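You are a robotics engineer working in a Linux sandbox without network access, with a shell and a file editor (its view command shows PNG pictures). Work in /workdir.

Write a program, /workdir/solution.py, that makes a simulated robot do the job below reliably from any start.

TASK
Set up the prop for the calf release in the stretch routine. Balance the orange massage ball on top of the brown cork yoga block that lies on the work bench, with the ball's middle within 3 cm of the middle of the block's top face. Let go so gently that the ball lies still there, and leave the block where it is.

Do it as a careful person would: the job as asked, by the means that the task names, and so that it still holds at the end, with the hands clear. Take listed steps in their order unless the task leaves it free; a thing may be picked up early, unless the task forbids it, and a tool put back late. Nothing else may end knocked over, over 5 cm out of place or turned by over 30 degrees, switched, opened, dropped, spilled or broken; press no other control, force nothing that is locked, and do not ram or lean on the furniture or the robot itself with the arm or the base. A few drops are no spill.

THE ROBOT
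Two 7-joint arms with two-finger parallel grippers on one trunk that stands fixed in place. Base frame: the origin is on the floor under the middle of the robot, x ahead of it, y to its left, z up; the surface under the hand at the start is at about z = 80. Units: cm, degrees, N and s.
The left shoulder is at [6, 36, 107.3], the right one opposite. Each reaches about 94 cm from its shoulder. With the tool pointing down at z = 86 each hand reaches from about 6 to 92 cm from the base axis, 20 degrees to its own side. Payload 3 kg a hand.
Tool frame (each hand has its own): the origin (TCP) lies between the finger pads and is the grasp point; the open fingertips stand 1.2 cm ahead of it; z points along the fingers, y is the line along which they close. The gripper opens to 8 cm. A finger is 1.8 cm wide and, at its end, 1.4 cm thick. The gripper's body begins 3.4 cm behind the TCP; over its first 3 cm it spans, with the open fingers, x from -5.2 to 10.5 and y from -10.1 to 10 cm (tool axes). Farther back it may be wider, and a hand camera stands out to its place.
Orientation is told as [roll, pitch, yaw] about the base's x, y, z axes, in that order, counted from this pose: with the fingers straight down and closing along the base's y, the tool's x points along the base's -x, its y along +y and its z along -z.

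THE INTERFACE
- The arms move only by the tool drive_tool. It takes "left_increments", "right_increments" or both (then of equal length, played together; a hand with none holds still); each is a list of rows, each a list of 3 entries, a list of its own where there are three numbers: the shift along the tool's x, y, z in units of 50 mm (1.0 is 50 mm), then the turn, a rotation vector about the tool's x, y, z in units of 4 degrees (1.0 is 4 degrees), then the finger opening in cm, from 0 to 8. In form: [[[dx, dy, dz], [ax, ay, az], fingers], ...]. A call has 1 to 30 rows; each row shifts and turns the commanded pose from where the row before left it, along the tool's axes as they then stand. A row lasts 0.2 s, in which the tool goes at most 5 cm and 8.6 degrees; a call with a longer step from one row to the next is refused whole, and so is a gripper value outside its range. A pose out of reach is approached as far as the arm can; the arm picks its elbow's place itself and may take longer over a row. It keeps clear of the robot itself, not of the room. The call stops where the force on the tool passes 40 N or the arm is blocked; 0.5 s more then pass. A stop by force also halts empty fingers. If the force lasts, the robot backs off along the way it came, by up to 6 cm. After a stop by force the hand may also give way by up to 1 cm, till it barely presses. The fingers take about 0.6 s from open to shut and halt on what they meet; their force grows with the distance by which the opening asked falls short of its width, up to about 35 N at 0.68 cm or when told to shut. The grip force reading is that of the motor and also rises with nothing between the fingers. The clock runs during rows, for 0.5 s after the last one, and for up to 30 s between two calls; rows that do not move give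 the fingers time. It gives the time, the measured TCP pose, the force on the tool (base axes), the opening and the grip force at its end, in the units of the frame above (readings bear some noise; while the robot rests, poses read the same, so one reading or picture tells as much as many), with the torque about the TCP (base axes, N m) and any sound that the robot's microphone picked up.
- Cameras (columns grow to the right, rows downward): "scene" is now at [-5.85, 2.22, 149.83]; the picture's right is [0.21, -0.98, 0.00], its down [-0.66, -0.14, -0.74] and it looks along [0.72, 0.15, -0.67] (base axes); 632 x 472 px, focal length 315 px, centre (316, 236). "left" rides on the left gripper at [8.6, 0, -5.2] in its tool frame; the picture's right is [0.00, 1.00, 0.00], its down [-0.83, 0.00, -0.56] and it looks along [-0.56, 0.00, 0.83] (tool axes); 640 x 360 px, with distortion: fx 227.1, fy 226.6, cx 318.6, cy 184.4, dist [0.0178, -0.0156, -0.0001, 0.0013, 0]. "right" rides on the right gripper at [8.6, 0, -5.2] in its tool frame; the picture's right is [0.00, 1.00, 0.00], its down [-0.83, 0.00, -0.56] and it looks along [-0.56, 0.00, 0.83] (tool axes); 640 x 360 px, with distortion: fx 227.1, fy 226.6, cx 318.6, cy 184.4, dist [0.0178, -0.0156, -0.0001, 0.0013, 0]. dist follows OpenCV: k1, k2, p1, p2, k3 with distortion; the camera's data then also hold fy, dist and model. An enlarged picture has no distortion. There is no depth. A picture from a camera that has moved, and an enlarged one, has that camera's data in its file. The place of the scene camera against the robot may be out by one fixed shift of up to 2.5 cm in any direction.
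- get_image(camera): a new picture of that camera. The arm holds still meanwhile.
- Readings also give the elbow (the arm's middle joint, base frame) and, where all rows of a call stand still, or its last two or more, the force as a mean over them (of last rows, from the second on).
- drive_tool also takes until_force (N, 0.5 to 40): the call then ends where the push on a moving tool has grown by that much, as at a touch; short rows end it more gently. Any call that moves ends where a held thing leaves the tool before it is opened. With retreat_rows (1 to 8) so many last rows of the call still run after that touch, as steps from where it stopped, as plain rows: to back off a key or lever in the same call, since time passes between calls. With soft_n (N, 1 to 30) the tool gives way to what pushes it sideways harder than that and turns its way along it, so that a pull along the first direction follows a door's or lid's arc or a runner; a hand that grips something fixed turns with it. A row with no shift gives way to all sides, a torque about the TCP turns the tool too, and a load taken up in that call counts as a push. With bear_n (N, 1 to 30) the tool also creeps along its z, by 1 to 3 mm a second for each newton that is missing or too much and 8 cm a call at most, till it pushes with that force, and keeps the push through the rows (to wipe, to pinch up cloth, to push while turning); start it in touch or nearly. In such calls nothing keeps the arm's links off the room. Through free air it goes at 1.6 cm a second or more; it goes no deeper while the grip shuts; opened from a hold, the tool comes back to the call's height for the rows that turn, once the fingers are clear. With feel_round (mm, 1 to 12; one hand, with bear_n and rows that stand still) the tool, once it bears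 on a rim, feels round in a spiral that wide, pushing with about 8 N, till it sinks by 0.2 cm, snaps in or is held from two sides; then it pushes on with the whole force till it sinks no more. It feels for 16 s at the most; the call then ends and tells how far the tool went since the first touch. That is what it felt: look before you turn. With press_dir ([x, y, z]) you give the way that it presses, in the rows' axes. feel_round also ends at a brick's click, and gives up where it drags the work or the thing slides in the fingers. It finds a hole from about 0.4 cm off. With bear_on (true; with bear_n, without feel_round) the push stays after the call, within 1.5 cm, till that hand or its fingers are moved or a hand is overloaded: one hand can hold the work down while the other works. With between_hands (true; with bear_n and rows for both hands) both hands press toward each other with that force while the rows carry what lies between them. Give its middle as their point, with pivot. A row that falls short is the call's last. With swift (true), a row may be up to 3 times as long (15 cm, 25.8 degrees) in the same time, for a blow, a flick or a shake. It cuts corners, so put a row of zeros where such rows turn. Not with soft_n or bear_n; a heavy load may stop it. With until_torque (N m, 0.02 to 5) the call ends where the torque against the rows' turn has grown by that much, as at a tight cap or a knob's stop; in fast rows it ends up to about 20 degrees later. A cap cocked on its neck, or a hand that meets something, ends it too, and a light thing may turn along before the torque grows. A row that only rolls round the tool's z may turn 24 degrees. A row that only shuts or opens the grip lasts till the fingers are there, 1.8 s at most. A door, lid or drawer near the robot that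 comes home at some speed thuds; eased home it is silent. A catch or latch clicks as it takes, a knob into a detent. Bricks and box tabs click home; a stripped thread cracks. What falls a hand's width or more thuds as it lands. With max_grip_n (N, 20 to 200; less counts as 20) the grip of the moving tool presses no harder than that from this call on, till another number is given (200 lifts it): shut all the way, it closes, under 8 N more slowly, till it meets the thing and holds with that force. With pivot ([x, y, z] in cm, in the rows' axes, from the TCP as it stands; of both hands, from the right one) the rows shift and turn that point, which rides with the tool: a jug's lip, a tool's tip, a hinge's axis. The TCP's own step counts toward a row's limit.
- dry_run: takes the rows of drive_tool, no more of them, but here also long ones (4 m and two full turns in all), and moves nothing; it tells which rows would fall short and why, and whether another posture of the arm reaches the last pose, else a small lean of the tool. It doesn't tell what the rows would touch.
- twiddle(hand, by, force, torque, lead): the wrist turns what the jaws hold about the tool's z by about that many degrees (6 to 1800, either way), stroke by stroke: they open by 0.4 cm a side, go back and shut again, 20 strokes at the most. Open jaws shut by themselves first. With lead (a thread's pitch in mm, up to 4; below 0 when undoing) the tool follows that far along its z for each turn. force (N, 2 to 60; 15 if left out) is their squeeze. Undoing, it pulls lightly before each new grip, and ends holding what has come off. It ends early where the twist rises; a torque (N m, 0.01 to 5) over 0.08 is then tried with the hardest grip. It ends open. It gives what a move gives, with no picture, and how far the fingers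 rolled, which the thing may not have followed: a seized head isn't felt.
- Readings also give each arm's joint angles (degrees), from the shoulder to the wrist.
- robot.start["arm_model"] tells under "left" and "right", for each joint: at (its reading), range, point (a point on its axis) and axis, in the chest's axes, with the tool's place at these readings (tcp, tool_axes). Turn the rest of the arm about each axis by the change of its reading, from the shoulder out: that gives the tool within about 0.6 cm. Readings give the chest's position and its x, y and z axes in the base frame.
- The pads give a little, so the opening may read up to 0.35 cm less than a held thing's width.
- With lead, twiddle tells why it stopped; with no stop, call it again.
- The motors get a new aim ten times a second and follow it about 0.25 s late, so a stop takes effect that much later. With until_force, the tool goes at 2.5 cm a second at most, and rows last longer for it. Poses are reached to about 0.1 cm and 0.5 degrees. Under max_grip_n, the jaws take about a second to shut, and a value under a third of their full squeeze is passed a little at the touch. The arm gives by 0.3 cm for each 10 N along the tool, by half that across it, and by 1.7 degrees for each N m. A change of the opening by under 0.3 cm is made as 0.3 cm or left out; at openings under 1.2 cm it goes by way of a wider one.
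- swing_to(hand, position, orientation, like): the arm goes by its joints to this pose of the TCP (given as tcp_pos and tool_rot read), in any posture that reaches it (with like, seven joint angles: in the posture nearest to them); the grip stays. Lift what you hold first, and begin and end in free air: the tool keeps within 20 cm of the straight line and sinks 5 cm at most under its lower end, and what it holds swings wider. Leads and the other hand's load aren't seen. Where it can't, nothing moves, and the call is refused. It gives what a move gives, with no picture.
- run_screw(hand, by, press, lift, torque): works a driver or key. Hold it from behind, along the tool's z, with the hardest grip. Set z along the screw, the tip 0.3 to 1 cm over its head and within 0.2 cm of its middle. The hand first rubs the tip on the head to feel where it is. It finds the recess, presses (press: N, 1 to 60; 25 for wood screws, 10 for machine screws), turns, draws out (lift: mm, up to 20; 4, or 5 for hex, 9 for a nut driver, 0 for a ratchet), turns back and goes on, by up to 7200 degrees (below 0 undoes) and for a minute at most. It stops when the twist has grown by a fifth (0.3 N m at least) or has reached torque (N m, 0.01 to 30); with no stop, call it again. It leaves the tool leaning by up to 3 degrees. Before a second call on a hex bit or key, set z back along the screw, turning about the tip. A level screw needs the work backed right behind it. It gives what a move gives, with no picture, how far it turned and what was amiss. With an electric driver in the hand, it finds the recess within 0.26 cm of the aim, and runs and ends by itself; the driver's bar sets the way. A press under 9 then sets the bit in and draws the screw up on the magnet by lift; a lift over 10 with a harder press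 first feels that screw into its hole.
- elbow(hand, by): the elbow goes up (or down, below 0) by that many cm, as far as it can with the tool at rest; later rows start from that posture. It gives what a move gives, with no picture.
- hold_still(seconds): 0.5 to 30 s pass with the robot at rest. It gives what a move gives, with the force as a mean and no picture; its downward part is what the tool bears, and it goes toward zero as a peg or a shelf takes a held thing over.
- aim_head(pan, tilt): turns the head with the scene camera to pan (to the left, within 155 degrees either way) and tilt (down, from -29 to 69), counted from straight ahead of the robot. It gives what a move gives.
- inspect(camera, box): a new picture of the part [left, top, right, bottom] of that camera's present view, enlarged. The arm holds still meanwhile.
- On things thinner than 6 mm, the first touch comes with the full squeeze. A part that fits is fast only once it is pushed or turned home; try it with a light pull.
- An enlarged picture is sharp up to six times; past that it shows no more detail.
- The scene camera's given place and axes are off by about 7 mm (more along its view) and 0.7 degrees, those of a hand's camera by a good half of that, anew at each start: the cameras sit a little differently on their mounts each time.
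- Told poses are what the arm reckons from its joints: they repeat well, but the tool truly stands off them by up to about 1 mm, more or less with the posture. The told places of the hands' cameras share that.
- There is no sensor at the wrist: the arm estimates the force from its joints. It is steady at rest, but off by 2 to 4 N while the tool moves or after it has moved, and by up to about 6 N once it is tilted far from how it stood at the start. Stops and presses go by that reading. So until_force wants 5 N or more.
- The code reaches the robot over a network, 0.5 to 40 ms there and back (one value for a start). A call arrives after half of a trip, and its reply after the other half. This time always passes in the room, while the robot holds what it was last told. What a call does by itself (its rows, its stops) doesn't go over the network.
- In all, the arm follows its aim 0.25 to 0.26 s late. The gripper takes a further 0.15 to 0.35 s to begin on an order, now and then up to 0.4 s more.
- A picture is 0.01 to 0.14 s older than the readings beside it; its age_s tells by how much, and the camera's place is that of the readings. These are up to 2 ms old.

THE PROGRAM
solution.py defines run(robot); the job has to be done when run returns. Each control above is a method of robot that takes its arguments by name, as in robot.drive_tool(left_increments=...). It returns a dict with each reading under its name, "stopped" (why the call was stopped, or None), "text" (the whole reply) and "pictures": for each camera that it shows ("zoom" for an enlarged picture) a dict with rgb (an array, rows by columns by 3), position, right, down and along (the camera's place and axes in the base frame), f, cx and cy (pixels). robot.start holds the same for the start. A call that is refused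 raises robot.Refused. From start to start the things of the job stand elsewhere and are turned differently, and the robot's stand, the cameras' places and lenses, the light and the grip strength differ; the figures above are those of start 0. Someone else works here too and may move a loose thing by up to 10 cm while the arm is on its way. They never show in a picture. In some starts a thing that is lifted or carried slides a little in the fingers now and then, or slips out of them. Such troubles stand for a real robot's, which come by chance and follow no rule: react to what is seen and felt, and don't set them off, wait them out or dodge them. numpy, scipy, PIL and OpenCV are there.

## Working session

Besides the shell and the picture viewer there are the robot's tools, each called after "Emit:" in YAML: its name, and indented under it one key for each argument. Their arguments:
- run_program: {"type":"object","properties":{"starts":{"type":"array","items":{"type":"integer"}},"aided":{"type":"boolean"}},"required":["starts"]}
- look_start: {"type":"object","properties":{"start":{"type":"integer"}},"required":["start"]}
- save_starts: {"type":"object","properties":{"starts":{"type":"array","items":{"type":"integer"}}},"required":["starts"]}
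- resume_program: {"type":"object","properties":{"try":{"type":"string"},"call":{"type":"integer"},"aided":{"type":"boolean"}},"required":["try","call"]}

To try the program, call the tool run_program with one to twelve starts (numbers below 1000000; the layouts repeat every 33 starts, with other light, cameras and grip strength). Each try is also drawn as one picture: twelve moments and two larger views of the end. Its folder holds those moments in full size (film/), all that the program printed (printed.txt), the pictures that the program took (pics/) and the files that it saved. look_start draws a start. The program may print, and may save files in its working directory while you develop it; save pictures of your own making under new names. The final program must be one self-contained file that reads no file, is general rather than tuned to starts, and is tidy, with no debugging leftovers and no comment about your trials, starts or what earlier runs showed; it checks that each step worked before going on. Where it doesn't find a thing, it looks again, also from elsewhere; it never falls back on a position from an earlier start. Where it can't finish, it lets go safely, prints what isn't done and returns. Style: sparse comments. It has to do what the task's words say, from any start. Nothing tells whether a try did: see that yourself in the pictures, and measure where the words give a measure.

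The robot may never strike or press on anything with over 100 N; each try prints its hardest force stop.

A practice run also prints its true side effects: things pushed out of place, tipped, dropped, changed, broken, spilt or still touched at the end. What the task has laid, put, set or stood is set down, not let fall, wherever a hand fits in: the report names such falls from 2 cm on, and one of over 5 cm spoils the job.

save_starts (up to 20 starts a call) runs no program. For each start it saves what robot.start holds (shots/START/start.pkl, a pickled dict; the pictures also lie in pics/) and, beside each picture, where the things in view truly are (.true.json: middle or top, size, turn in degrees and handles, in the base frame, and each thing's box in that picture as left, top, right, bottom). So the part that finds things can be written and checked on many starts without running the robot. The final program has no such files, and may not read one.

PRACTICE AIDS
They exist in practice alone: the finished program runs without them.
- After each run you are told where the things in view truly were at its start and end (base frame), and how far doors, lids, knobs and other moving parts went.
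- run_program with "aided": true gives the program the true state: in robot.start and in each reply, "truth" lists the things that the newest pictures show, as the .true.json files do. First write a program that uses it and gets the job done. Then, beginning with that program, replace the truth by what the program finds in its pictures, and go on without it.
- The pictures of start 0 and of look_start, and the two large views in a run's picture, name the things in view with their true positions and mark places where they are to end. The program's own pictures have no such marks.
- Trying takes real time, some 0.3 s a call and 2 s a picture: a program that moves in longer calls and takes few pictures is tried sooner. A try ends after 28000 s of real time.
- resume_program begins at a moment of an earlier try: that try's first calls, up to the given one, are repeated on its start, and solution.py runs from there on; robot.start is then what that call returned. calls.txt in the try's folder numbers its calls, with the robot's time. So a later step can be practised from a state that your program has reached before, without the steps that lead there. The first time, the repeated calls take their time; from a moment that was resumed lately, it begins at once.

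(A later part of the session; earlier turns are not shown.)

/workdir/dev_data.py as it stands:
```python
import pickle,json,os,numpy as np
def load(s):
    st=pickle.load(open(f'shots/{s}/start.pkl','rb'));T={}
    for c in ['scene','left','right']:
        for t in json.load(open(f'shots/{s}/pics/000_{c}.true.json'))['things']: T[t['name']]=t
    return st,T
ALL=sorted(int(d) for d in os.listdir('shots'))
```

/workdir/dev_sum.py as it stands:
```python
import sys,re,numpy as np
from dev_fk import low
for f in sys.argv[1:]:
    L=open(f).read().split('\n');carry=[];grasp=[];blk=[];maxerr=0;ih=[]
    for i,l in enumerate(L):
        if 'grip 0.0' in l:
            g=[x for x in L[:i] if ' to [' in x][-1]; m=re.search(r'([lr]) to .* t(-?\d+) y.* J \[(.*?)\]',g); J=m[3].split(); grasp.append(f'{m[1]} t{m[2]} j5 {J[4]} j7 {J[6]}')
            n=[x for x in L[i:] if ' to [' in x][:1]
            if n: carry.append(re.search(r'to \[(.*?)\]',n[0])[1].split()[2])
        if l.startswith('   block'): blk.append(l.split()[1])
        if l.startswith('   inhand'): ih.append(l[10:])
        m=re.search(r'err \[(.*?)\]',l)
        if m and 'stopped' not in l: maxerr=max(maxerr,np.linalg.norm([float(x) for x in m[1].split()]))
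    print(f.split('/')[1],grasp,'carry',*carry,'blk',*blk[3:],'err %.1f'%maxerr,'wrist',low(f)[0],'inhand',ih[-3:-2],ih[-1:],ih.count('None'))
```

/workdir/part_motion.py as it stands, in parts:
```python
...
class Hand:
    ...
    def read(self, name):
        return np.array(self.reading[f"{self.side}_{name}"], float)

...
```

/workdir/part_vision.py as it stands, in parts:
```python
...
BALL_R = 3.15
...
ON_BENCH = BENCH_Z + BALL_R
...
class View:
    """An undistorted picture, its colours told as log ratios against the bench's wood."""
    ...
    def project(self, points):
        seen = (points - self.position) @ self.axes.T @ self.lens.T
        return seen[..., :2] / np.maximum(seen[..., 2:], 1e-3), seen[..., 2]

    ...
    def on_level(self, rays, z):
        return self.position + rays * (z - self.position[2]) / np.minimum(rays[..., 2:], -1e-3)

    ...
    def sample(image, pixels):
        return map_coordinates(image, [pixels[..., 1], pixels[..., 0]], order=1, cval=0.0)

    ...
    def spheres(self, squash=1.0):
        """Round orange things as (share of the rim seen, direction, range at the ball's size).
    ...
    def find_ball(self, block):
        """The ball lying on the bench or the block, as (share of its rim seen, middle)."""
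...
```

Emit:
run_program:
  starts: [10,22,30,16,1,9,31,25,29,15,3,23]
  aided: true

```text
start 10: the program ran to its end; ended at 77 s after 51 calls; force stops 0; side effects: none; picture: runs/012_start10/film.png
truly, at the start (base frame, cm): massage ball middle [61.4, 12.4, 83.1], turned -98.0 degrees; yoga block middle [84.2, 24.5, 83.8], turned 55.0 degrees; add key middle [78.1, -35.5, 85.9], slid to -0.0 (shut 0.0, open 0.2); start key middle [78.1, -39.5, 85.9], slid to -0.0 (shut 0.0, open 0.2); hold timer middle [77.5, -39.5, 82.9], turned -90.0 degrees
truly, at the end (base frame, cm): massage ball middle [84.4, 24.8, 90.7], turned -84.0 degrees; yoga block middle [84.2, 24.5, 83.8], turned 55.0 degrees
truly, parts that move: add key slides from 0 (shut) to 2 (open) mm: -0 at the start, -0 to -0 on the way, -0 at the end; start key slides from 0 (shut) to 2 (open) mm: -0 at the start, -0 to -0 on the way, -0 at the end; middle bench drawer slides from 0 (shut) to 360 (open) mm: 0 at the start, 0 to 0 on the way, 0 at the end
FAULT slip_over
Trying again: the ball slipped out of the fingers
The ball lies still, 0.4 cm from the middle of the block's top.

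start 22: the program ran to its end; ended at 82 s after 56 calls; force stops 0; side effects: none; picture: runs/012_start22/film.png
truly, at the start (base frame, cm): massage ball middle [55.8, -3.8, 83.1], turned -96.0 degrees; yoga block middle [75.4, 24.7, 83.8], turned 160.0 degrees; add key middle [78.1, -35.5, 85.9], slid to -0.0 (shut 0.0, open 0.2); start key middle [78.1, -39.5, 85.9], slid to -0.0 (shut 0.0, open 0.2); hold timer middle [77.5, -39.5, 82.9], turned -90.0 degrees
truly, at the end (base frame, cm): massage ball middle [75.6, 25.3, 90.7], turned -77.0 degrees; yoga block middle [75.4, 24.7, 83.8], turned 160.0 degrees
truly, parts that move: add key slides from 0 (shut) to 2 (open) mm: -0 at the start, -0 to -0 on the way, -0 at the end; start key slides from 0 (shut) to 2 (open) mm: -0 at the start, -0 to -0 on the way, -0 at the end; middle bench drawer slides from 0 (shut) to 360 (open) mm: 0 at the start, 0 to 0 on the way, 0 at the end
FAULT slip_unseen
Trying again: the ball slipped out of the fingers
The ball lies still, 0.7 cm from the middle of the block's top.

start 30: the program ran to its end; ended at 80 s after 51 calls; force stops 0; side effects: none; picture: runs/012_start30/film.png
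truly, at the start (base frame, cm): massage ball middle [55.2, -11.6, 83.1], turned 7.0 degrees; yoga block middle [87.9, 36.5, 83.8], turned 29.0 degrees; add key middle [78.1, -30.5, 85.9], slid to -0.0 (shut 0.0, open 0.2); start key middle [78.1, -34.5, 85.9], slid to -0.0 (shut 0.0, open 0.2); clear key middle [78.1, -38.5, 85.9], slid to -0.0 (shut 0.0, open 0.2); hold timer middle [77.5, -34.5, 82.9], turned -90.0 degrees; mat spray trigger middle [96.0, -31.9, 98.0], turned to -0.0 degrees (shut 0.0, open 20.0); sponge middle [87.5, -32.5, 81.6]; strap ring middle [74.7, -44.5, 80.2], turned 0.0 degrees; mat spray middle [99.0, -31.5, 91.2], turned 8.0 degrees
truly, at the end (base frame, cm): massage ball middle [88.0, 36.8, 90.7], turned 24.0 degrees; yoga block middle [87.9, 36.5, 83.8], turned 29.0 degrees
truly, parts that move: add key slides from 0 (shut) to 2 (open) mm: -0 at the start, -0 to -0 on the way, -0 at the end; start key slides from 0 (shut) to 2 (open) mm: -0 at the start, -0 to -0 on the way, -0 at the end; clear key slides from 0 (shut) to 2 (open) mm: -0 at the start, -0 to -0 on the way, -0 at the end; mat spray trigger turns from 0 (shut) to 20 (open) degrees: -0 at the start, -0 to -0 on the way, -0 at the end; middle bench drawer slides from 0 (shut) to 360 (open) mm: 0 at the start, 0 to 0 on the way, 0 at the end
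FAULT slip_moving
Trying again: the ball slipped out of the fingers
The ball lies still, 0.3 cm from the middle of the block's top.

start 16: the program ran to its end; ended at 78 s after 50 calls; force stops 0; side effects: none; picture: runs/012_start16/film.png
truly, at the start (base frame, cm): massage ball middle [66.9, -26.0, 83.1], turned -119.0 degrees; yoga block middle [78.3, 17.0, 83.8], turned 122.0 degrees; add key middle [78.1, -35.5, 85.9], slid to -0.0 (shut 0.0, open 0.2); start key middle [78.1, -39.5, 85.9], slid to -0.0 (shut 0.0, open 0.2); clear key middle [78.1, -43.5, 85.9], slid to -0.0 (shut 0.0, open 0.2); hold timer middle [77.5, -39.5, 82.9], turned -90.0 degrees
truly, at the end (base frame, cm): massage ball middle [78.3, 16.7, 90.7], turned -100.0 degrees; yoga block middle [78.3, 17.0, 83.8], turned 122.0 degrees
truly, parts that move: add key slides from 0 (shut) to 2 (open) mm: -0 at the start, -0 to -0 on the way, -0 at the end; start key slides from 0 (shut) to 2 (open) mm: -0 at the start, -0 to -0 on the way, -0 at the end; clear key slides from 0 (shut) to 2 (open) mm: -0 at the start, -0 to -0 on the way, -0 at the end; mat spray trigger turns from 0 (shut) to 20 (open) degrees: -0 at the start, -0 to -0 on the way, -0 at the end; middle bench drawer slides from 0 (shut) to 360 (open) mm: 0 at the start, 0 to 0 on the way, 0 at the end
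FAULT slip_moving
Trying again: the ball slipped out of the fingers
The ball lies still, 0.3 cm from the middle of the block's top.

start 1: the program ran to its end; ended at 93 s after 61 calls; force stops 0; side effects: none; picture: runs/012_start1/film.png
truly, at the start (base frame, cm): massage ball middle [57.3, -30.7, 83.1], turned 22.0 degrees; yoga block middle [93.6, 9.1, 83.8], turned -29.0 degrees; add key middle [78.1, -40.5, 85.9], slid to -0.0 (shut 0.0, open 0.2); start key middle [78.1, -44.5, 85.9], slid to -0.0 (shut 0.0, open 0.2); hold timer middle [77.5, -44.5, 82.9], turned -90.0 degrees; clear key middle [78.1, -48.5, 85.9], slid to -0.0 (shut 0.0, open 0.2)
truly, at the end (base frame, cm): massage ball middle [93.7, 9.6, 90.7], turned 56.0 degrees; yoga block middle [93.6, 9.1, 83.8], turned -29.0 degrees
truly, parts that move: add key slides from 0 (shut) to 2 (open) mm: -0 at the start, -0 to -0 on the way, -0 at the end; start key slides from 0 (shut) to 2 (open) mm: -0 at the start, -0 to -0 on the way, -0 at the end; clear key slides from 0 (shut) to 2 (open) mm: -0 at the start, -0 to -0 on the way, -0 at the end; mat spray trigger turns from 0 (shut) to 20 (open) degrees: -0 at the start, -0 to -0 on the way, -0 at the end; middle bench drawer slides from 0 (shut) to 360 (open) mm: 0 at the start, 0 to 0 on the way, 0 at the end
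FAULT offcentre
The ball lies still, 0.4 cm from the middle of the block's top.

start 9: the program ran to its end; ended at 60 s after 36 calls; force stops 0; side effects: none; picture: runs/012_start9/film.png
truly, at the start (base frame, cm): massage ball middle [71.1, -23.1, 83.1], turned 79.0 degrees; yoga block middle [96.4, 21.7, 83.8], turned -18.0 degrees; add key middle [78.1, -35.5, 85.9], slid to -0.0 (shut 0.0, open 0.2); start key middle [78.1, -39.5, 85.9], slid to -0.0 (shut 0.0, open 0.2); hold timer middle [77.5, -39.5, 82.9], turned -90.0 degrees; clear key middle [78.1, -43.5, 85.9], slid to -0.0 (shut 0.0, open 0.2)
truly, at the end (base frame, cm): massage ball middle [96.6, 21.8, 90.7], turned 112.0 degrees; yoga block middle [96.4, 21.7, 83.8], turned -18.0 degrees
truly, parts that move: add key slides from 0 (shut) to 2 (open) mm: -0 at the start, -0 to -0 on the way, -0 at the end; start key slides from 0 (shut) to 2 (open) mm: -0 at the start, -0 to -0 on the way, -0 at the end; clear key slides from 0 (shut) to 2 (open) mm: -0 at the start, -0 to -0 on the way, -0 at the end; mat spray trigger turns from 0 (shut) to 20 (open) degrees: -0 at the start, -0 to -0 on the way, -0 at the end; middle bench drawer slides from 0 (shut) to 360 (open) mm: 0 at the start, 0 to 0 on the way, 0 at the end
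FAULT none
The ball lies still, 0.2 cm from the middle of the block's top.

start 31: the program ran to its end; ended at 87 s after 57 calls; force stops 0; side effects: none; picture: runs/012_start31/film.png
truly, at the start (base frame, cm): massage ball middle [63.2, -7.1, 83.1], turned -55.0 degrees; yoga block middle [96.8, 22.0, 83.8], turned 125.0 degrees
truly, at the end (base frame, cm): massage ball middle [96.9, 22.1, 90.7], turned -27.0 degrees; yoga block middle [96.8, 22.0, 83.8], turned 125.0 degrees
truly, parts that move: middle bench drawer slides from 0 (shut) to 360 (open) mm: 0 at the start, 0 to 0 on the way, 0 at the end
FAULT slip_unseen
Trying again: the ball slipped out of the fingers
The ball lies still, 0.1 cm from the middle of the block's top.

start 25: the program ran to its end; ended at 91 s after 52 calls; force stops 0; side effects: none; picture: runs/012_start25/film.png
truly, at the start (base frame, cm): massage ball middle [60.1, -40.3, 83.1], turned -80.0 degrees; yoga block middle [86.1, 11.9, 83.8], turned -42.0 degrees; add key middle [83.1, -40.5, 85.9], slid to -0.0 (shut 0.0, open 0.2); start key middle [83.1, -44.5, 85.9], slid to -0.0 (shut 0.0, open 0.2); clear key middle [83.1, -48.5, 85.9], slid to -0.0 (shut 0.0, open 0.2); hold timer middle [82.5, -44.5, 82.9], turned -90.0 degrees; strap ring middle [79.7, -54.5, 80.2], turned 0.0 degrees
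truly, at the end (base frame, cm): massage ball middle [86.2, 11.9, 90.7], turned -13.0 degrees; yoga block middle [86.1, 11.9, 83.8], turned -42.0 degrees
truly, parts that move: add key slides from 0 (shut) to 2 (open) mm: -0 at the start, -0 to -0 on the way, -0 at the end; start key slides from 0 (shut) to 2 (open) mm: -0 at the start, -0 to -0 on the way, -0 at the end; clear key slides from 0 (shut) to 2 (open) mm: -0 at the start, -0 to -0 on the way, -0 at the end; mat spray trigger turns from 0 (shut) to 20 (open) degrees: -0 at the start, -0 to -0 on the way, -0 at the end; middle bench drawer slides from 0 (shut) to 360 (open) mm: 0 at the start, 0 to 0 on the way, 0 at the end; right bench drawer slides from 0 (shut) to 360 (open) mm: 0 at the start, 0 to 0 on the way, 0 at the end
FAULT slip_moving
Trying again: the ball slipped out of the fingers
The ball lies still, 0.1 cm from the middle of the block's top.

start 29: the program ran to its end; ended at 64 s after 38 calls; force stops 0; side effects: none; picture: runs/012_start29/film.png
truly, at the start (base frame, cm): massage ball middle [56.4, -5.6, 83.1], turned 138.0 degrees; yoga block middle [78.2, 12.7, 83.8], turned -48.0 degrees; mat spray trigger middle [71.0, -21.9, 98.0], turned to -0.0 degrees (shut 0.0, open 20.0); add key middle [53.1, -20.5, 85.9], slid to -0.0 (shut 0.0, open 0.2); start key middle [53.1, -24.5, 85.9], slid to -0.0 (shut 0.0, open 0.2); clear key middle [53.1, -28.5, 85.9], slid to -0.0 (shut 0.0, open 0.2); hold timer middle [52.5, -24.5, 82.9], turned -90.0 degrees; sponge middle [62.5, -22.5, 81.6]; mat spray middle [74.0, -21.5, 91.2], turned 8.0 degrees; strap ring middle [49.7, -34.5, 80.2], turned 0.0 degrees; stretch strap middle [68.1, -39.9, 81.9],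 its own corners [[51.8, -36.5, 80.2], [71.1, -42.0, 80.1], [71.1, -42.0, 84.1], [51.8, -32.5, 80.2]], 21% lying open; foam roller middle [88.0, -26.0, 96.5], turned 0.0 degrees
truly, at the end (base frame, cm): massage ball middle [78.1, 12.5, 90.7], turned 160.0 degrees; yoga block middle [78.2, 12.7, 83.8], turned -48.0 degrees; clear key middle [53.1, -28.5, 85.9], slid to -0.0 (shut 0.0, open 0.2); strap ring middle [49.7, -34.5, 80.2], turned 0.0 degrees; start key middle [53.1, -24.5, 85.9], slid to -0.0 (shut 0.0, open 0.2); resistance band middle [62.6, -55.4, 80.2], its own corners [[49.7, -63.5, 80.0], [69.0, -59.5, 80.5], [68.4, -47.8, 80.3], [49.1, -51.7, 80.0]], 29% lying open; flask cap middle [80.5, -59.5, 99.5], turned 0.0 degrees; hold timer middle [52.5, -24.5, 82.9], turned -90.0 degrees; add key middle [53.1, -20.5, 85.9], slid to -0.0 (shut 0.0, open 0.2); mat spray trigger middle [71.0, -21.9, 98.0], turned to -0.0 degrees (shut 0.0, open 20.0)
truly, parts that move: mat spray trigger turns from 0 (shut) to 20 (open) degrees: -0 at the start, -0 to -0 on the way, -0 at the end; add key slides from 0 (shut) to 2 (open) mm: -0 at the start, -0 to -0 on the way, -0 at the end; start key slides from 0 (shut) to 2 (open) mm: -0 at the start, -0 to -0 on the way, -0 at the end; clear key slides from 0 (shut) to 2 (open) mm: -0 at the start, -0 to -0 on the way, -0 at the end; middle bench drawer slides from 0 (shut) to 360 (open) mm: 0 at the start, 0 to 0 on the way, 0 at the end
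FAULT lost
The ball lies still, 0.2 cm from the middle of the block's top.

start 15: the program ran to its end; ended at 99 s after 49 calls; force stops 0; side effects: none; picture: runs/012_start15/film.png
truly, at the start (base frame, cm): massage ball middle [77.1, -4.1, 83.1], turned -30.0 degrees; yoga block middle [78.5, 11.9, 83.8], turned -179.0 degrees; add key middle [83.1, -35.5, 85.9], slid to -0.0 (shut 0.0, open 0.2)
truly, at the end (base frame, cm): massage ball middle [78.9, 11.8, 90.7], turned 87.0 degrees; yoga block middle [78.5, 11.9, 83.8], turned -179.0 degrees
truly, parts that move: add key slides from 0 (shut) to 2 (open) mm: -0 at the start, -0 to -0 on the way, -0 at the end; start key slides from 0 (shut) to 2 (open) mm: -0 at the start, -0 to -0 on the way, -0 at the end; middle bench drawer slides from 0 (shut) to 360 (open) mm: 0 at the start, 0 to 0 on the way, 0 at the end; mat spray trigger turns from 0 (shut) to 20 (open) degrees: -0 at the start, -0 to -0 on the way, -0 at the end; clear key slides from 0 (shut) to 2 (open) mm: -0 at the start, -0 to -0 on the way, -0 at the end
FAULT ball_late
Trying again: the ball isn't where it was
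The ball lies still, 0.4 cm from the middle of the block's top.

start 3: the program ran to its end; ended at 57 s after 34 calls; force stops 0; side effects: none; picture: runs/012_start3/film.png
truly, at the start (base frame, cm): massage ball middle [65.2, -28.3, 83.1], turned 6.0 degrees; yoga block middle [68.4, 4.6, 83.8], turned -53.0 degrees; add key middle [73.1, -35.5, 85.9], slid to -0.0 (shut 0.0, open 0.2); start key middle [73.1, -39.5, 85.9], slid to -0.0 (shut 0.0, open 0.2); hold timer middle [72.5, -39.5, 82.9], turned -90.0 degrees; clear key middle [73.1, -43.5, 85.9], slid to -0.0 (shut 0.0, open 0.2); strap ring middle [69.7, -49.5, 80.2], turned 0.0 degrees
truly, at the end (base frame, cm): massage ball middle [68.2, 4.7, 90.7], turned 42.0 degrees; yoga block middle [68.4, 4.6, 83.8], turned -53.0 degrees
truly, parts that move: add key slides from 0 (shut) to 2 (open) mm: -0 at the start, -0 to -0 on the way, -0 at the end; start key slides from 0 (shut) to 2 (open) mm: -0 at the start, -0 to -0 on the way, -0 at the end; clear key slides from 0 (shut) to 2 (open) mm: -0 at the start, -0 to -0 on the way, -0 at the end; mat spray trigger turns from 0 (shut) to 20 (open) degrees: -0 at the start, -0 to -0 on the way, -0 at the end; middle bench drawer slides from 0 (shut) to 360 (open) mm: 0 at the start, 0 to 0 on the way, 0 at the end
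FAULT ball10
The ball lies still, 0.2 cm from the middle of the block's top.

start 23: the program ran to its end; ended at 107 s after 64 calls; force stops 0; side effects: none; picture: runs/012_start23/film.png
truly, at the start (base frame, cm): massage ball middle [94.6, -9.9, 83.1], turned -61.0 degrees; yoga block middle [84.6, 7.2, 83.8], turned -3.0 degrees
truly, at the end (base frame, cm): massage ball middle [84.8, 7.4, 90.7], turned -46.0 degrees; yoga block middle [84.6, 7.2, 83.8], turned -3.0 degrees
truly, parts that move: mat spray trigger turns from 0 (shut) to 20 (open) degrees: -0 at the start, -0 to -0 on the way, -0 at the end; add key slides from 0 (shut) to 2 (open) mm: -0 at the start, -0 to -0 on the way, -0 at the end; start key slides from 0 (shut) to 2 (open) mm: -0 at the start, -0 to -0 on the way, -0 at the end; clear key slides from 0 (shut) to 2 (open) mm: -0 at the start, -0 to -0 on the way, -0 at the end; middle bench drawer slides from 0 (shut) to 360 (open) mm: 0 at the start, 0 to 0 on the way, 0 at the end
FAULT block10
The ball lies still, 0.2 cm from the middle of the block's top.
```

Emit:
save_starts:
  starts: [3300,3301,3302,3303,3304,3305,3306,3307,3308,3309,3310,3311,3312,3313,3314,3315,3316]

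```text
shots/3300: start.pkl, pics/000_scene.true.json, pics/000_right.true.json, pics/000_left.true.json
shots/3301: start.pkl, pics/000_scene.true.json, pics/000_right.true.json, pics/000_left.true.json
shots/3302: start.pkl, pics/000_scene.true.json, pics/000_right.true.json, pics/000_left.true.json
shots/3303: start.pkl, pics/000_scene.true.json, pics/000_right.true.json, pics/000_left.true.json
shots/3304: start.pkl, pics/000_scene.true.json, pics/000_right.true.json, pics/000_left.true.json
shots/3305: start.pkl, pics/000_scene.true.json, pics/000_right.true.json, pics/000_left.true.json
shots/3306: start.pkl, pics/000_scene.true.json, pics/000_right.true.json, pics/000_left.true.json
shots/3307: start.pkl, pics/000_scene.true.json, pics/000_right.true.json, pics/000_left.true.json
shots/3308: start.pkl, pics/000_scene.true.json, pics/000_right.true.json, pics/000_left.true.json
shots/3309: start.pkl, pics/000_scene.true.json, pics/000_right.true.json, pics/000_left.true.json
shots/3310: start.pkl, pics/000_scene.true.json, pics/000_right.true.json, pics/000_left.true.json
shots/3311: start.pkl, pics/000_scene.true.json, pics/000_right.true.json, pics/000_left.true.json
shots/3312: start.pkl, pics/000_scene.true.json, pics/000_right.true.json, pics/000_left.true.json
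shots/3313: start.pkl, pics/000_scene.true.json, pics/000_right.true.json, pics/000_left.true.json
shots/3314: start.pkl, pics/000_scene.true.json, pics/000_right.true.json, pics/000_left.true.json
shots/3315: start.pkl, pics/000_scene.true.json, pics/000_right.true.json, pics/000_left.true.json
shots/3316: start.pkl, pics/000_scene.true.json, pics/000_right.true.json, pics/000_left.true.json
```

Emit:
save_starts:
  starts: [3317,3318,3319,3320,3321,3322,3323,3324,3325,3326,3327,3328,3329,3330,3331,3332]

```text
shots/3317: start.pkl, pics/000_scene.true.json, pics/000_right.true.json, pics/000_left.true.json
shots/3318: start.pkl, pics/000_scene.true.json, pics/000_right.true.json, pics/000_left.true.json
shots/3319: start.pkl, pics/000_scene.true.json, pics/000_right.true.json, pics/000_left.true.json
shots/3320: start.pkl, pics/000_scene.true.json, pics/000_right.true.json, pics/000_left.true.json
shots/3321: start.pkl, pics/000_scene.true.json, pics/000_right.true.json, pics/000_left.true.json
shots/3322: start.pkl, pics/000_scene.true.json, pics/000_right.true.json, pics/000_left.true.json
shots/3323: start.pkl, pics/000_scene.true.json, pics/000_right.true.json, pics/000_left.true.json
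shots/3324: start.pkl, pics/000_scene.true.json, pics/000_right.true.json, pics/000_left.true.json
shots/3325: start.pkl, pics/000_scene.true.json, pics/000_right.true.json, pics/000_left.true.json
shots/3326: start.pkl, pics/000_scene.true.json, pics/000_right.true.json, pics/000_left.true.json
shots/3327: start.pkl, pics/000_scene.true.json, pics/000_right.true.json, pics/000_left.true.json
shots/3328: start.pkl, pics/000_scene.true.json, pics/000_right.true.json, pics/000_left.true.json
shots/3329: start.pkl, pics/000_scene.true.json, pics/000_right.true.json, pics/000_left.true.json
shots/3330: start.pkl, pics/000_scene.true.json, pics/000_right.true.json, pics/000_left.true.json
shots/3331: start.pkl, pics/000_scene.true.json, pics/000_right.true.json, pics/000_left.true.json
shots/3332: start.pkl, pics/000_scene.true.json, pics/000_right.true.json, pics/000_left.true.json
```

```bash
cd /workdir && cat part_vision.py part_motion.py > solution.py && cat dev_plan.py && python3 dev_sum.py runs/012*/trace.txt
```

```text
from dev_data import *
import time
exec(open('part_vision.py').read()+open('part_motion.py').read())
class R: pass
o=[]
for s in ALL:
    st,T=load(s);r=R();r.start=st;t=time.time();j=Job(r);j.survey()
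    if j.ball is None or j.block is None: o.append(f'{s}: MISSING {j.ball is None} {j.block is None}');continue
    e=(flat_distance(j.ball,T['massage ball']['centre']),flat_distance(j.block,T['yoga block']['centre']))
    h=j.choose_picker();p,c=j.best_pose(h,j.ball,GRASP_POINT)
    o.append('%d: %.1f %.1f '%(s,*e)+'%s%s t%d s%.0f c%.1f'%(h.side[0],'' if h in j.placers() else '*',p.tilt,(h.bearing(j.ball)-p.yaw)*h.outward,c))
print(' | '.join(o),time.time()-t)
012_start1 ['l t25 j5 -42 j7 -161', 'l t35 j5 -37 j7 -161'] carry 95.75 95.75 blk 0.28 0.00 0.40 0.66 0.61 0.86 0.84 0.64 0.42 0.88 err 0.2 wrist 91.1 inhand ['[-0.13 -0.32  0.41]'] ['[ 0.04 -0.27  0.39]'] 0
012_start10 ['l t20 j5 9 j7 -187', 'l t20 j5 10 j7 -186'] carry 95.75 95.75 blk 0.54 0.09 0.72 0.90 0.92 0.70 0.58 0.90 err 0.2 wrist 94.1 inhand ['[ 0.85 -0.25 -1.11]'] ['[ 0.67 -0.28 -0.78]'] 0
012_start15 ['r t0 j5 7 j7 -83'] carry 95.75 blk 0.85 0.83 0.94 0.82 0.93 0.84 0.71 0.61 0.96 err 0.4 wrist 95.4 inhand ['[-0.41  0.34  0.83]'] ['[-0.78  0.37  0.8 ]'] 0
012_start16 ['l t40 j5 -40 j7 -156', 'l t20 j5 -32 j7 -164'] carry 95.75 95.75 blk 0.44 0.00 0.92 0.17 0.37 0.70 0.70 0.92 err 9.4 wrist 86.9 inhand ['[ 0.09  0.42 -0.21]'] ['[ 0.23  0.39 -0.21]'] 0
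012_start22 ['l t20 j5 -14 j7 -157', 'l t20 j5 1 j7 -180'] carry 95.75 95.75 blk 0.69 0.06 0.38 0.67 0.92 0.89 0.65 0.65 0.70 0.91 err 0.1 wrist 93.3 inhand ['[ 0.05 -0.71  0.06]'] ['[ 0.22 -0.72  0.04]'] 0
012_start23 ['r t55 j5 -25 j7 -193', 'l t20 j5 -13 j7 -172'] carry 86.67 95.75 blk 0.83 0.41 0.87 0.00 0.94 0.30 0.48 0.71 0.70 0.92 err 0.2 wrist 83.4 inhand ['[-0.09 -0.15  0.26]'] ['[ 0.05 -0.15  0.18]'] 0
012_start25 ['r t20 j5 9 j7 -186', 'l t35 j5 -35 j7 -145'] carry 85.78 95.75 blk 0.12 0.00 0.87 0.48 0.00 0.49 0.71 0.69 0.91 err 7.4 wrist 87.2 inhand ['[ 0.03  0.1  -0.27]'] ['[-0.45  0.1   0.11]'] 0
012_start29 ['l t20 j5 2 j7 -182'] carry 95.75 blk 0.89 0.92 0.15 0.70 0.72 0.92 err 0.2 wrist 94.7 inhand ['[-0.37  0.27  0.76]'] ['[-0.27  0.29  0.76]'] 0
012_start3 ['r t20 j5 -10 j7 -160'] carry 95.75 blk 0.57 0.77 0.11 0.72 0.75 0.94 err 0.1 wrist 93.7 inhand ['[-0.21 -0.29  0.34]'] ['[-0.07 -0.29  0.36]'] 0
012_start30 ['l t20 j5 -12 j7 -172', 'l t20 j5 -8 j7 -174'] carry 95.75 95.75 blk 0.20 0.00 0.51 0.00 0.34 0.69 0.68 0.93 err 14.3 wrist 94.4 inhand ['[ 0.02 -0.32  0.12]'] ['[ 0.05 -0.31  0.15]'] 0
012_start31 ['l t20 j5 -16 j7 -169', 'l t45 j5 -8 j7 -175'] carry 109.75 95.75 blk 0.44 0.00 0.79 0.70 0.93 0.90 0.71 0.55 0.92 err 0.2 wrist 93.0 inhand ['[ 0.34 -0.22 -0.1 ]'] ['[ 0.43 -0.14 -0.16]'] 0
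012_start9 ['l t45 j5 -42 j7 -153'] carry 95.75 blk 0.35 0.00 0.49 0.66 0.38 0.90 err 0.2 wrist 84.0 inhand ['[ 0.04 -0.21  0.07]'] ['[ 0.3  -0.19  0.02]'] 0
```

```bash
cd /workdir && sed 's/for s in ALL:/for s in [a for a in ALL if a>=3300]:/' dev_plan.py > /tmp/p.py && cp /tmp/p.py dev_plan2.py && python3 dev_plan2.py | tr '|' '\n'
```

```text
3300: 0.2 1.0 l t20 s180 c0.0 
 3301: 0.9 0.3 l t25 s180 c0.3 
 3302: 0.5 0.7 r* t40 s180 c1.1 
 3303: 0.3 1.4 r t20 s170 c0.6 
 3304: 0.5 0.8 r t20 s180 c0.2 
 3305: 0.4 0.6 l t20 s180 c0.0 
 3306: 0.3 0.5 l t20 s180 c0.0 
 3307: 0.3 0.9 l t20 s180 c0.1 
 3308: 0.8 0.1 l t20 s180 c0.0 
 3309: 0.2 0.8 l t45 s180 c1.8 
 3310: 0.4 1.0 l t20 s180 c0.0 
 3311: 0.7 0.7 l t20 s180 c0.0 
 3312: 0.6 0.1 l t45 s180 c1.5 
 3313: 1.2 0.2 l t20 s180 c0.0 
 3314: 0.6 0.6 l t20 s180 c0.0 
 3315: 1.0 1.2 r t20 s90 c2.2 
 3316: 0.2 0.6 l t40 s180 c1.2 
 3317: 1.7 2.2 l t20 s180 c0.0 
 3318: 0.4 0.6 l t20 s180 c0.0 
 3319: 0.3 0.4 l t20 s180 c0.0 
 3320: 0.9 0.5 l t0 s190 c1.4 
 3321: 0.4 0.2 l t20 s180 c0.0 
 3322: 0.5 1.2 l t20 s180 c0.0 
 3323: 0.6 0.6 r* t55 s190 c33.6 
 3324: 0.8 0.6 l t20 s180 c0.0 
 3325: 0.7 1.3 r* t20 s180 c0.0 
 3326: 0.2 0.1 r t25 s180 c0.2 
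 3327: 0.6 0.7 r* t20 s180 c0.0 
 3328: 1.0 0.3 l t20 s180 c0.0 
 3329: 49.7 0.4 l t20 s180 c0.0 
 3330: 0.5 0.5 l t20 s180 c0.0 
 3331: 1.1 1.5 l t20 s180 c0.0 
 3332: 0.4 0.6 l t20 s190 c0.2 1.3447422981262207
```

```bash
cd /workdir && cat part_vision.py part_motion.py | cmp - solution.py && (python3 -m pyflakes solution.py 2>&1 | head; grep -n "open(\|truth\|trace\|_wrap" solution.py; grep -n "#" solution.py; wc -l solution.py; sed -n 212,240p solution.py)
```

```text
python3.13: No module named pyflakes
16:BLOCK_LOOKS = 0.975  # its rounded edges make the outline look this much smaller
430:    # Finding things
512:    # Planning
518:            # A newer look from straight above overrules older ones.
568:    # Handling the ball
711:    # The whole job
778 solution.py
            return None
        axis = unit(np.linalg.lstsq(rim, np.ones(len(rim)), rcond=None)[0])
        angle = np.arccos(np.clip(rim @ axis, -1, 1)).mean()
        miss = np.arccos(np.clip(rays @ axis, -1, 1)) - angle
    across = unit(np.cross(axis, rim[0]))
    bearings = np.arctan2(rim @ across, rim @ np.cross(axis, across))
    share = np.count_nonzero(np.histogram(bearings, 24, (-np.pi, np.pi))[0]) / 24
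    return (share, axis, angle + 0.7 * pixel) if share > 0.35 else None


OPEN, SHUT = 8.0, 0.0
ARM_LENGTH = 71.7
WRIST_BACK, WRIST_ASIDE = 20.7, 8.8
WRIST_SPAN, WRIST_RADIUS = (-4.5, 4.0, 12.0), 5.0
GRASP_POINT = np.array([0.0, 0.0, 0.2])
HOVER_Z = BENCH_Z + 28
TRAVEL_Z = BENCH_Z + 38
HAND_OUTLINE = np.array(
    [(x, y, 1.2) for x in (-0.9, 0.9) for y in (-5.4, 5.4)]
    + [(x * half, y, z) for half, z in ((2.5, -3.4), (3.2, -10.0))
       for x in (-1, 1) for y in (-10, -6, 6, 10)]
    + [(x, y, z) for x, z in ((10.5, -6.0), (-5.2, -5.0)) for y in (-1.5, 1.5)]
    + [(8.6, 0.0, -4.7)]
    + [(x, y, -15.0) for x, y in ((5, 0), (-5, 0), (0, 8), (0, -8))])


class Setback(Exception):
    """A step didn't work out; the job goes on after a fresh look."""
```

```bash
cd /workdir && cat > dev_one.py <<'E'
import sys
from dev_data import *
exec(open('part_vision.py').read()+open('part_motion.py').read())
np.set_printoptions(precision=2,suppress=True)
s=int(sys.argv[1]);st,T=load(s)
print(T['massage ball']['centre'],T['yoga block']['centre'])
ims=[]
for c in ('scene','left','right'):
    v=View(st['pictures'][c]);im=np.ascontiguousarray(np.asarray(st['pictures'][c]['rgb'])[...,::-1])
    for sh,d,r in v.spheres():
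        p=v.position+d*r;px=v.project(p)[0]
        print(c,round(sh,2),'by size',p,'level',v.on_level(d,ON_BENCH),'px',px,'r px',BALL_R/r*v.f,'tone',v.sample(v.red,px[None]),v.sample(v.yellow,px[None]))
        cv2.circle(im,tuple(px.astype(int)),int(BALL_R/r*v.f)+6,(0,255,0),1)
    print(c,v.position,v.find_ball(None))
    ims.append(cv2.copyMakeBorder(im,0,472-im.shape[0],0,640-im.shape[1],cv2.BORDER_CONSTANT))
ims.append(ims[0]*0)
cv2.imwrite(f'pics/one_{s}.png',np.vstack([np.hstack(ims[:2]),np.hstack(ims[2:])]))
E
python3 dev_one.py 3329
```

```text
[83.2, -47.2, 83.7] [78.2, 12.7, 83.8]
scene 1.0 by size [56.8  -5.63 82.95] level [56.6  -5.61 83.15] px [403.92 231.19] r px 9.704921063455021 tone [0.43] [0.47]
scene [ -6.94   2.96 148.58] (np.float64(1.0), array([56.6 , -5.61, 83.15]))
left 0.5 by size [56.43 -6.52 82.51] level [56.26 -5.64 83.15] px [ -4.89 105.32] r px 14.40998617225619 tone [0.] [0.]
left [ 48.82  33.29 111.17] (np.float64(0.5), array([56.26, -5.64, 83.15]))
right 1.0 by size [56.17 -5.65 83.57] level [56.27 -5.43 83.15] px [443.7   98.88] r px 19.092681143273783 tone [0.45] [0.5]
right [ 48.38 -22.83 115.95] (np.float64(1.0), array([56.27, -5.43, 83.15]))
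```

View /workdir/pics/one_3329.png

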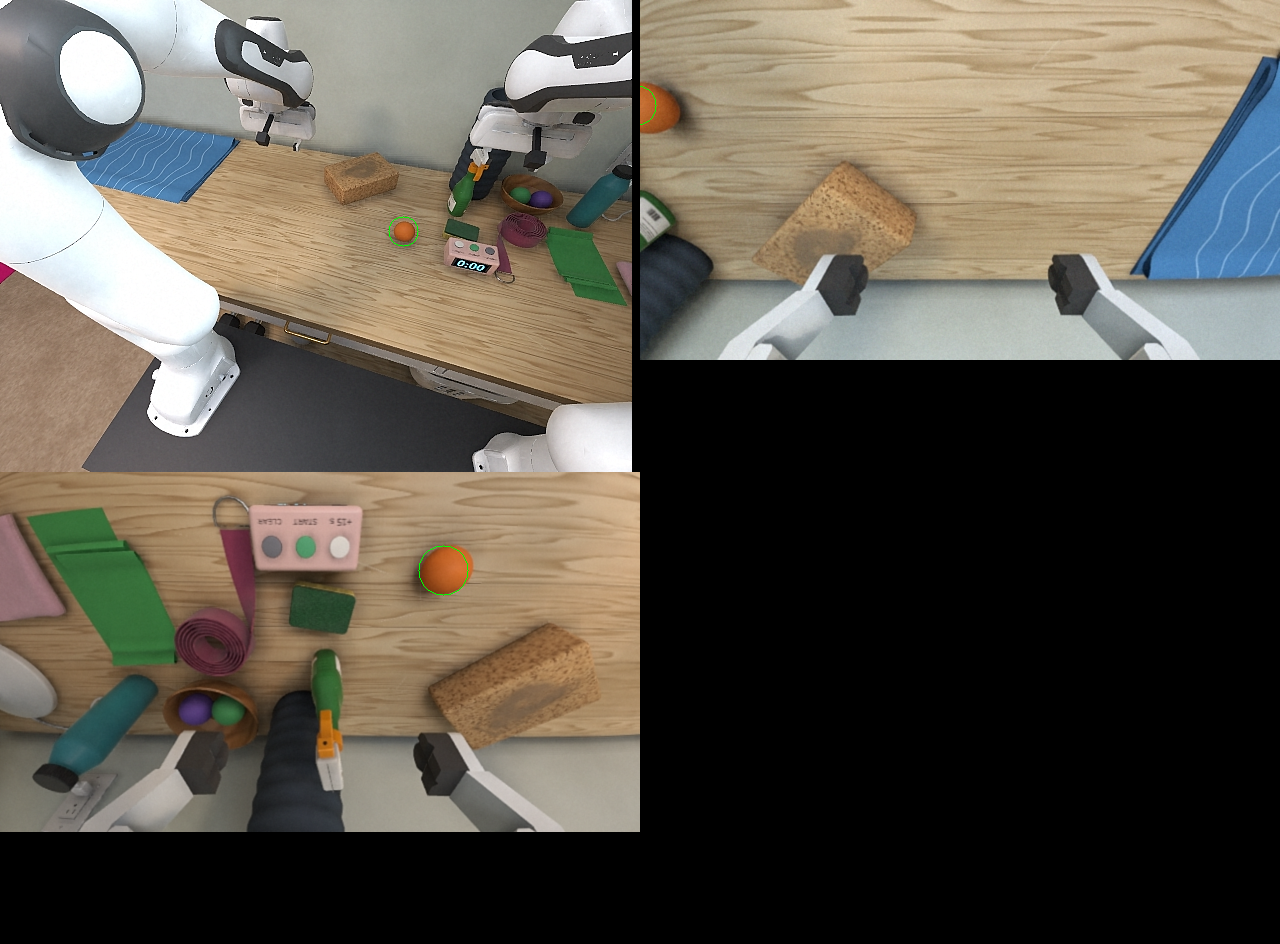

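```bash
cd /workdir && python3 - <<'E'
import json
for t in json.load(open('shots/3329/pics/000_right.true.json'))['things']:
    if 'ball' in t['name']: print({k:t[k] for k in t if k in('name','centre','colour','color','id')})
E
cat part_vision.py part_motion.py | cmp - solution.py && python3 -c "import solution" && md5sum solution.py
```

```text
{'name': 'massage ball', 'centre': [56.4, -5.6, 83.1]}
{'name': 'massage ball', 'centre': [83.2, -40.8, 83.7]}
{'name': 'massage ball', 'centre': [83.2, -47.2, 83.7]}
00fe6cebaff26ae392bce1e43aa81fe3  solution.py
```

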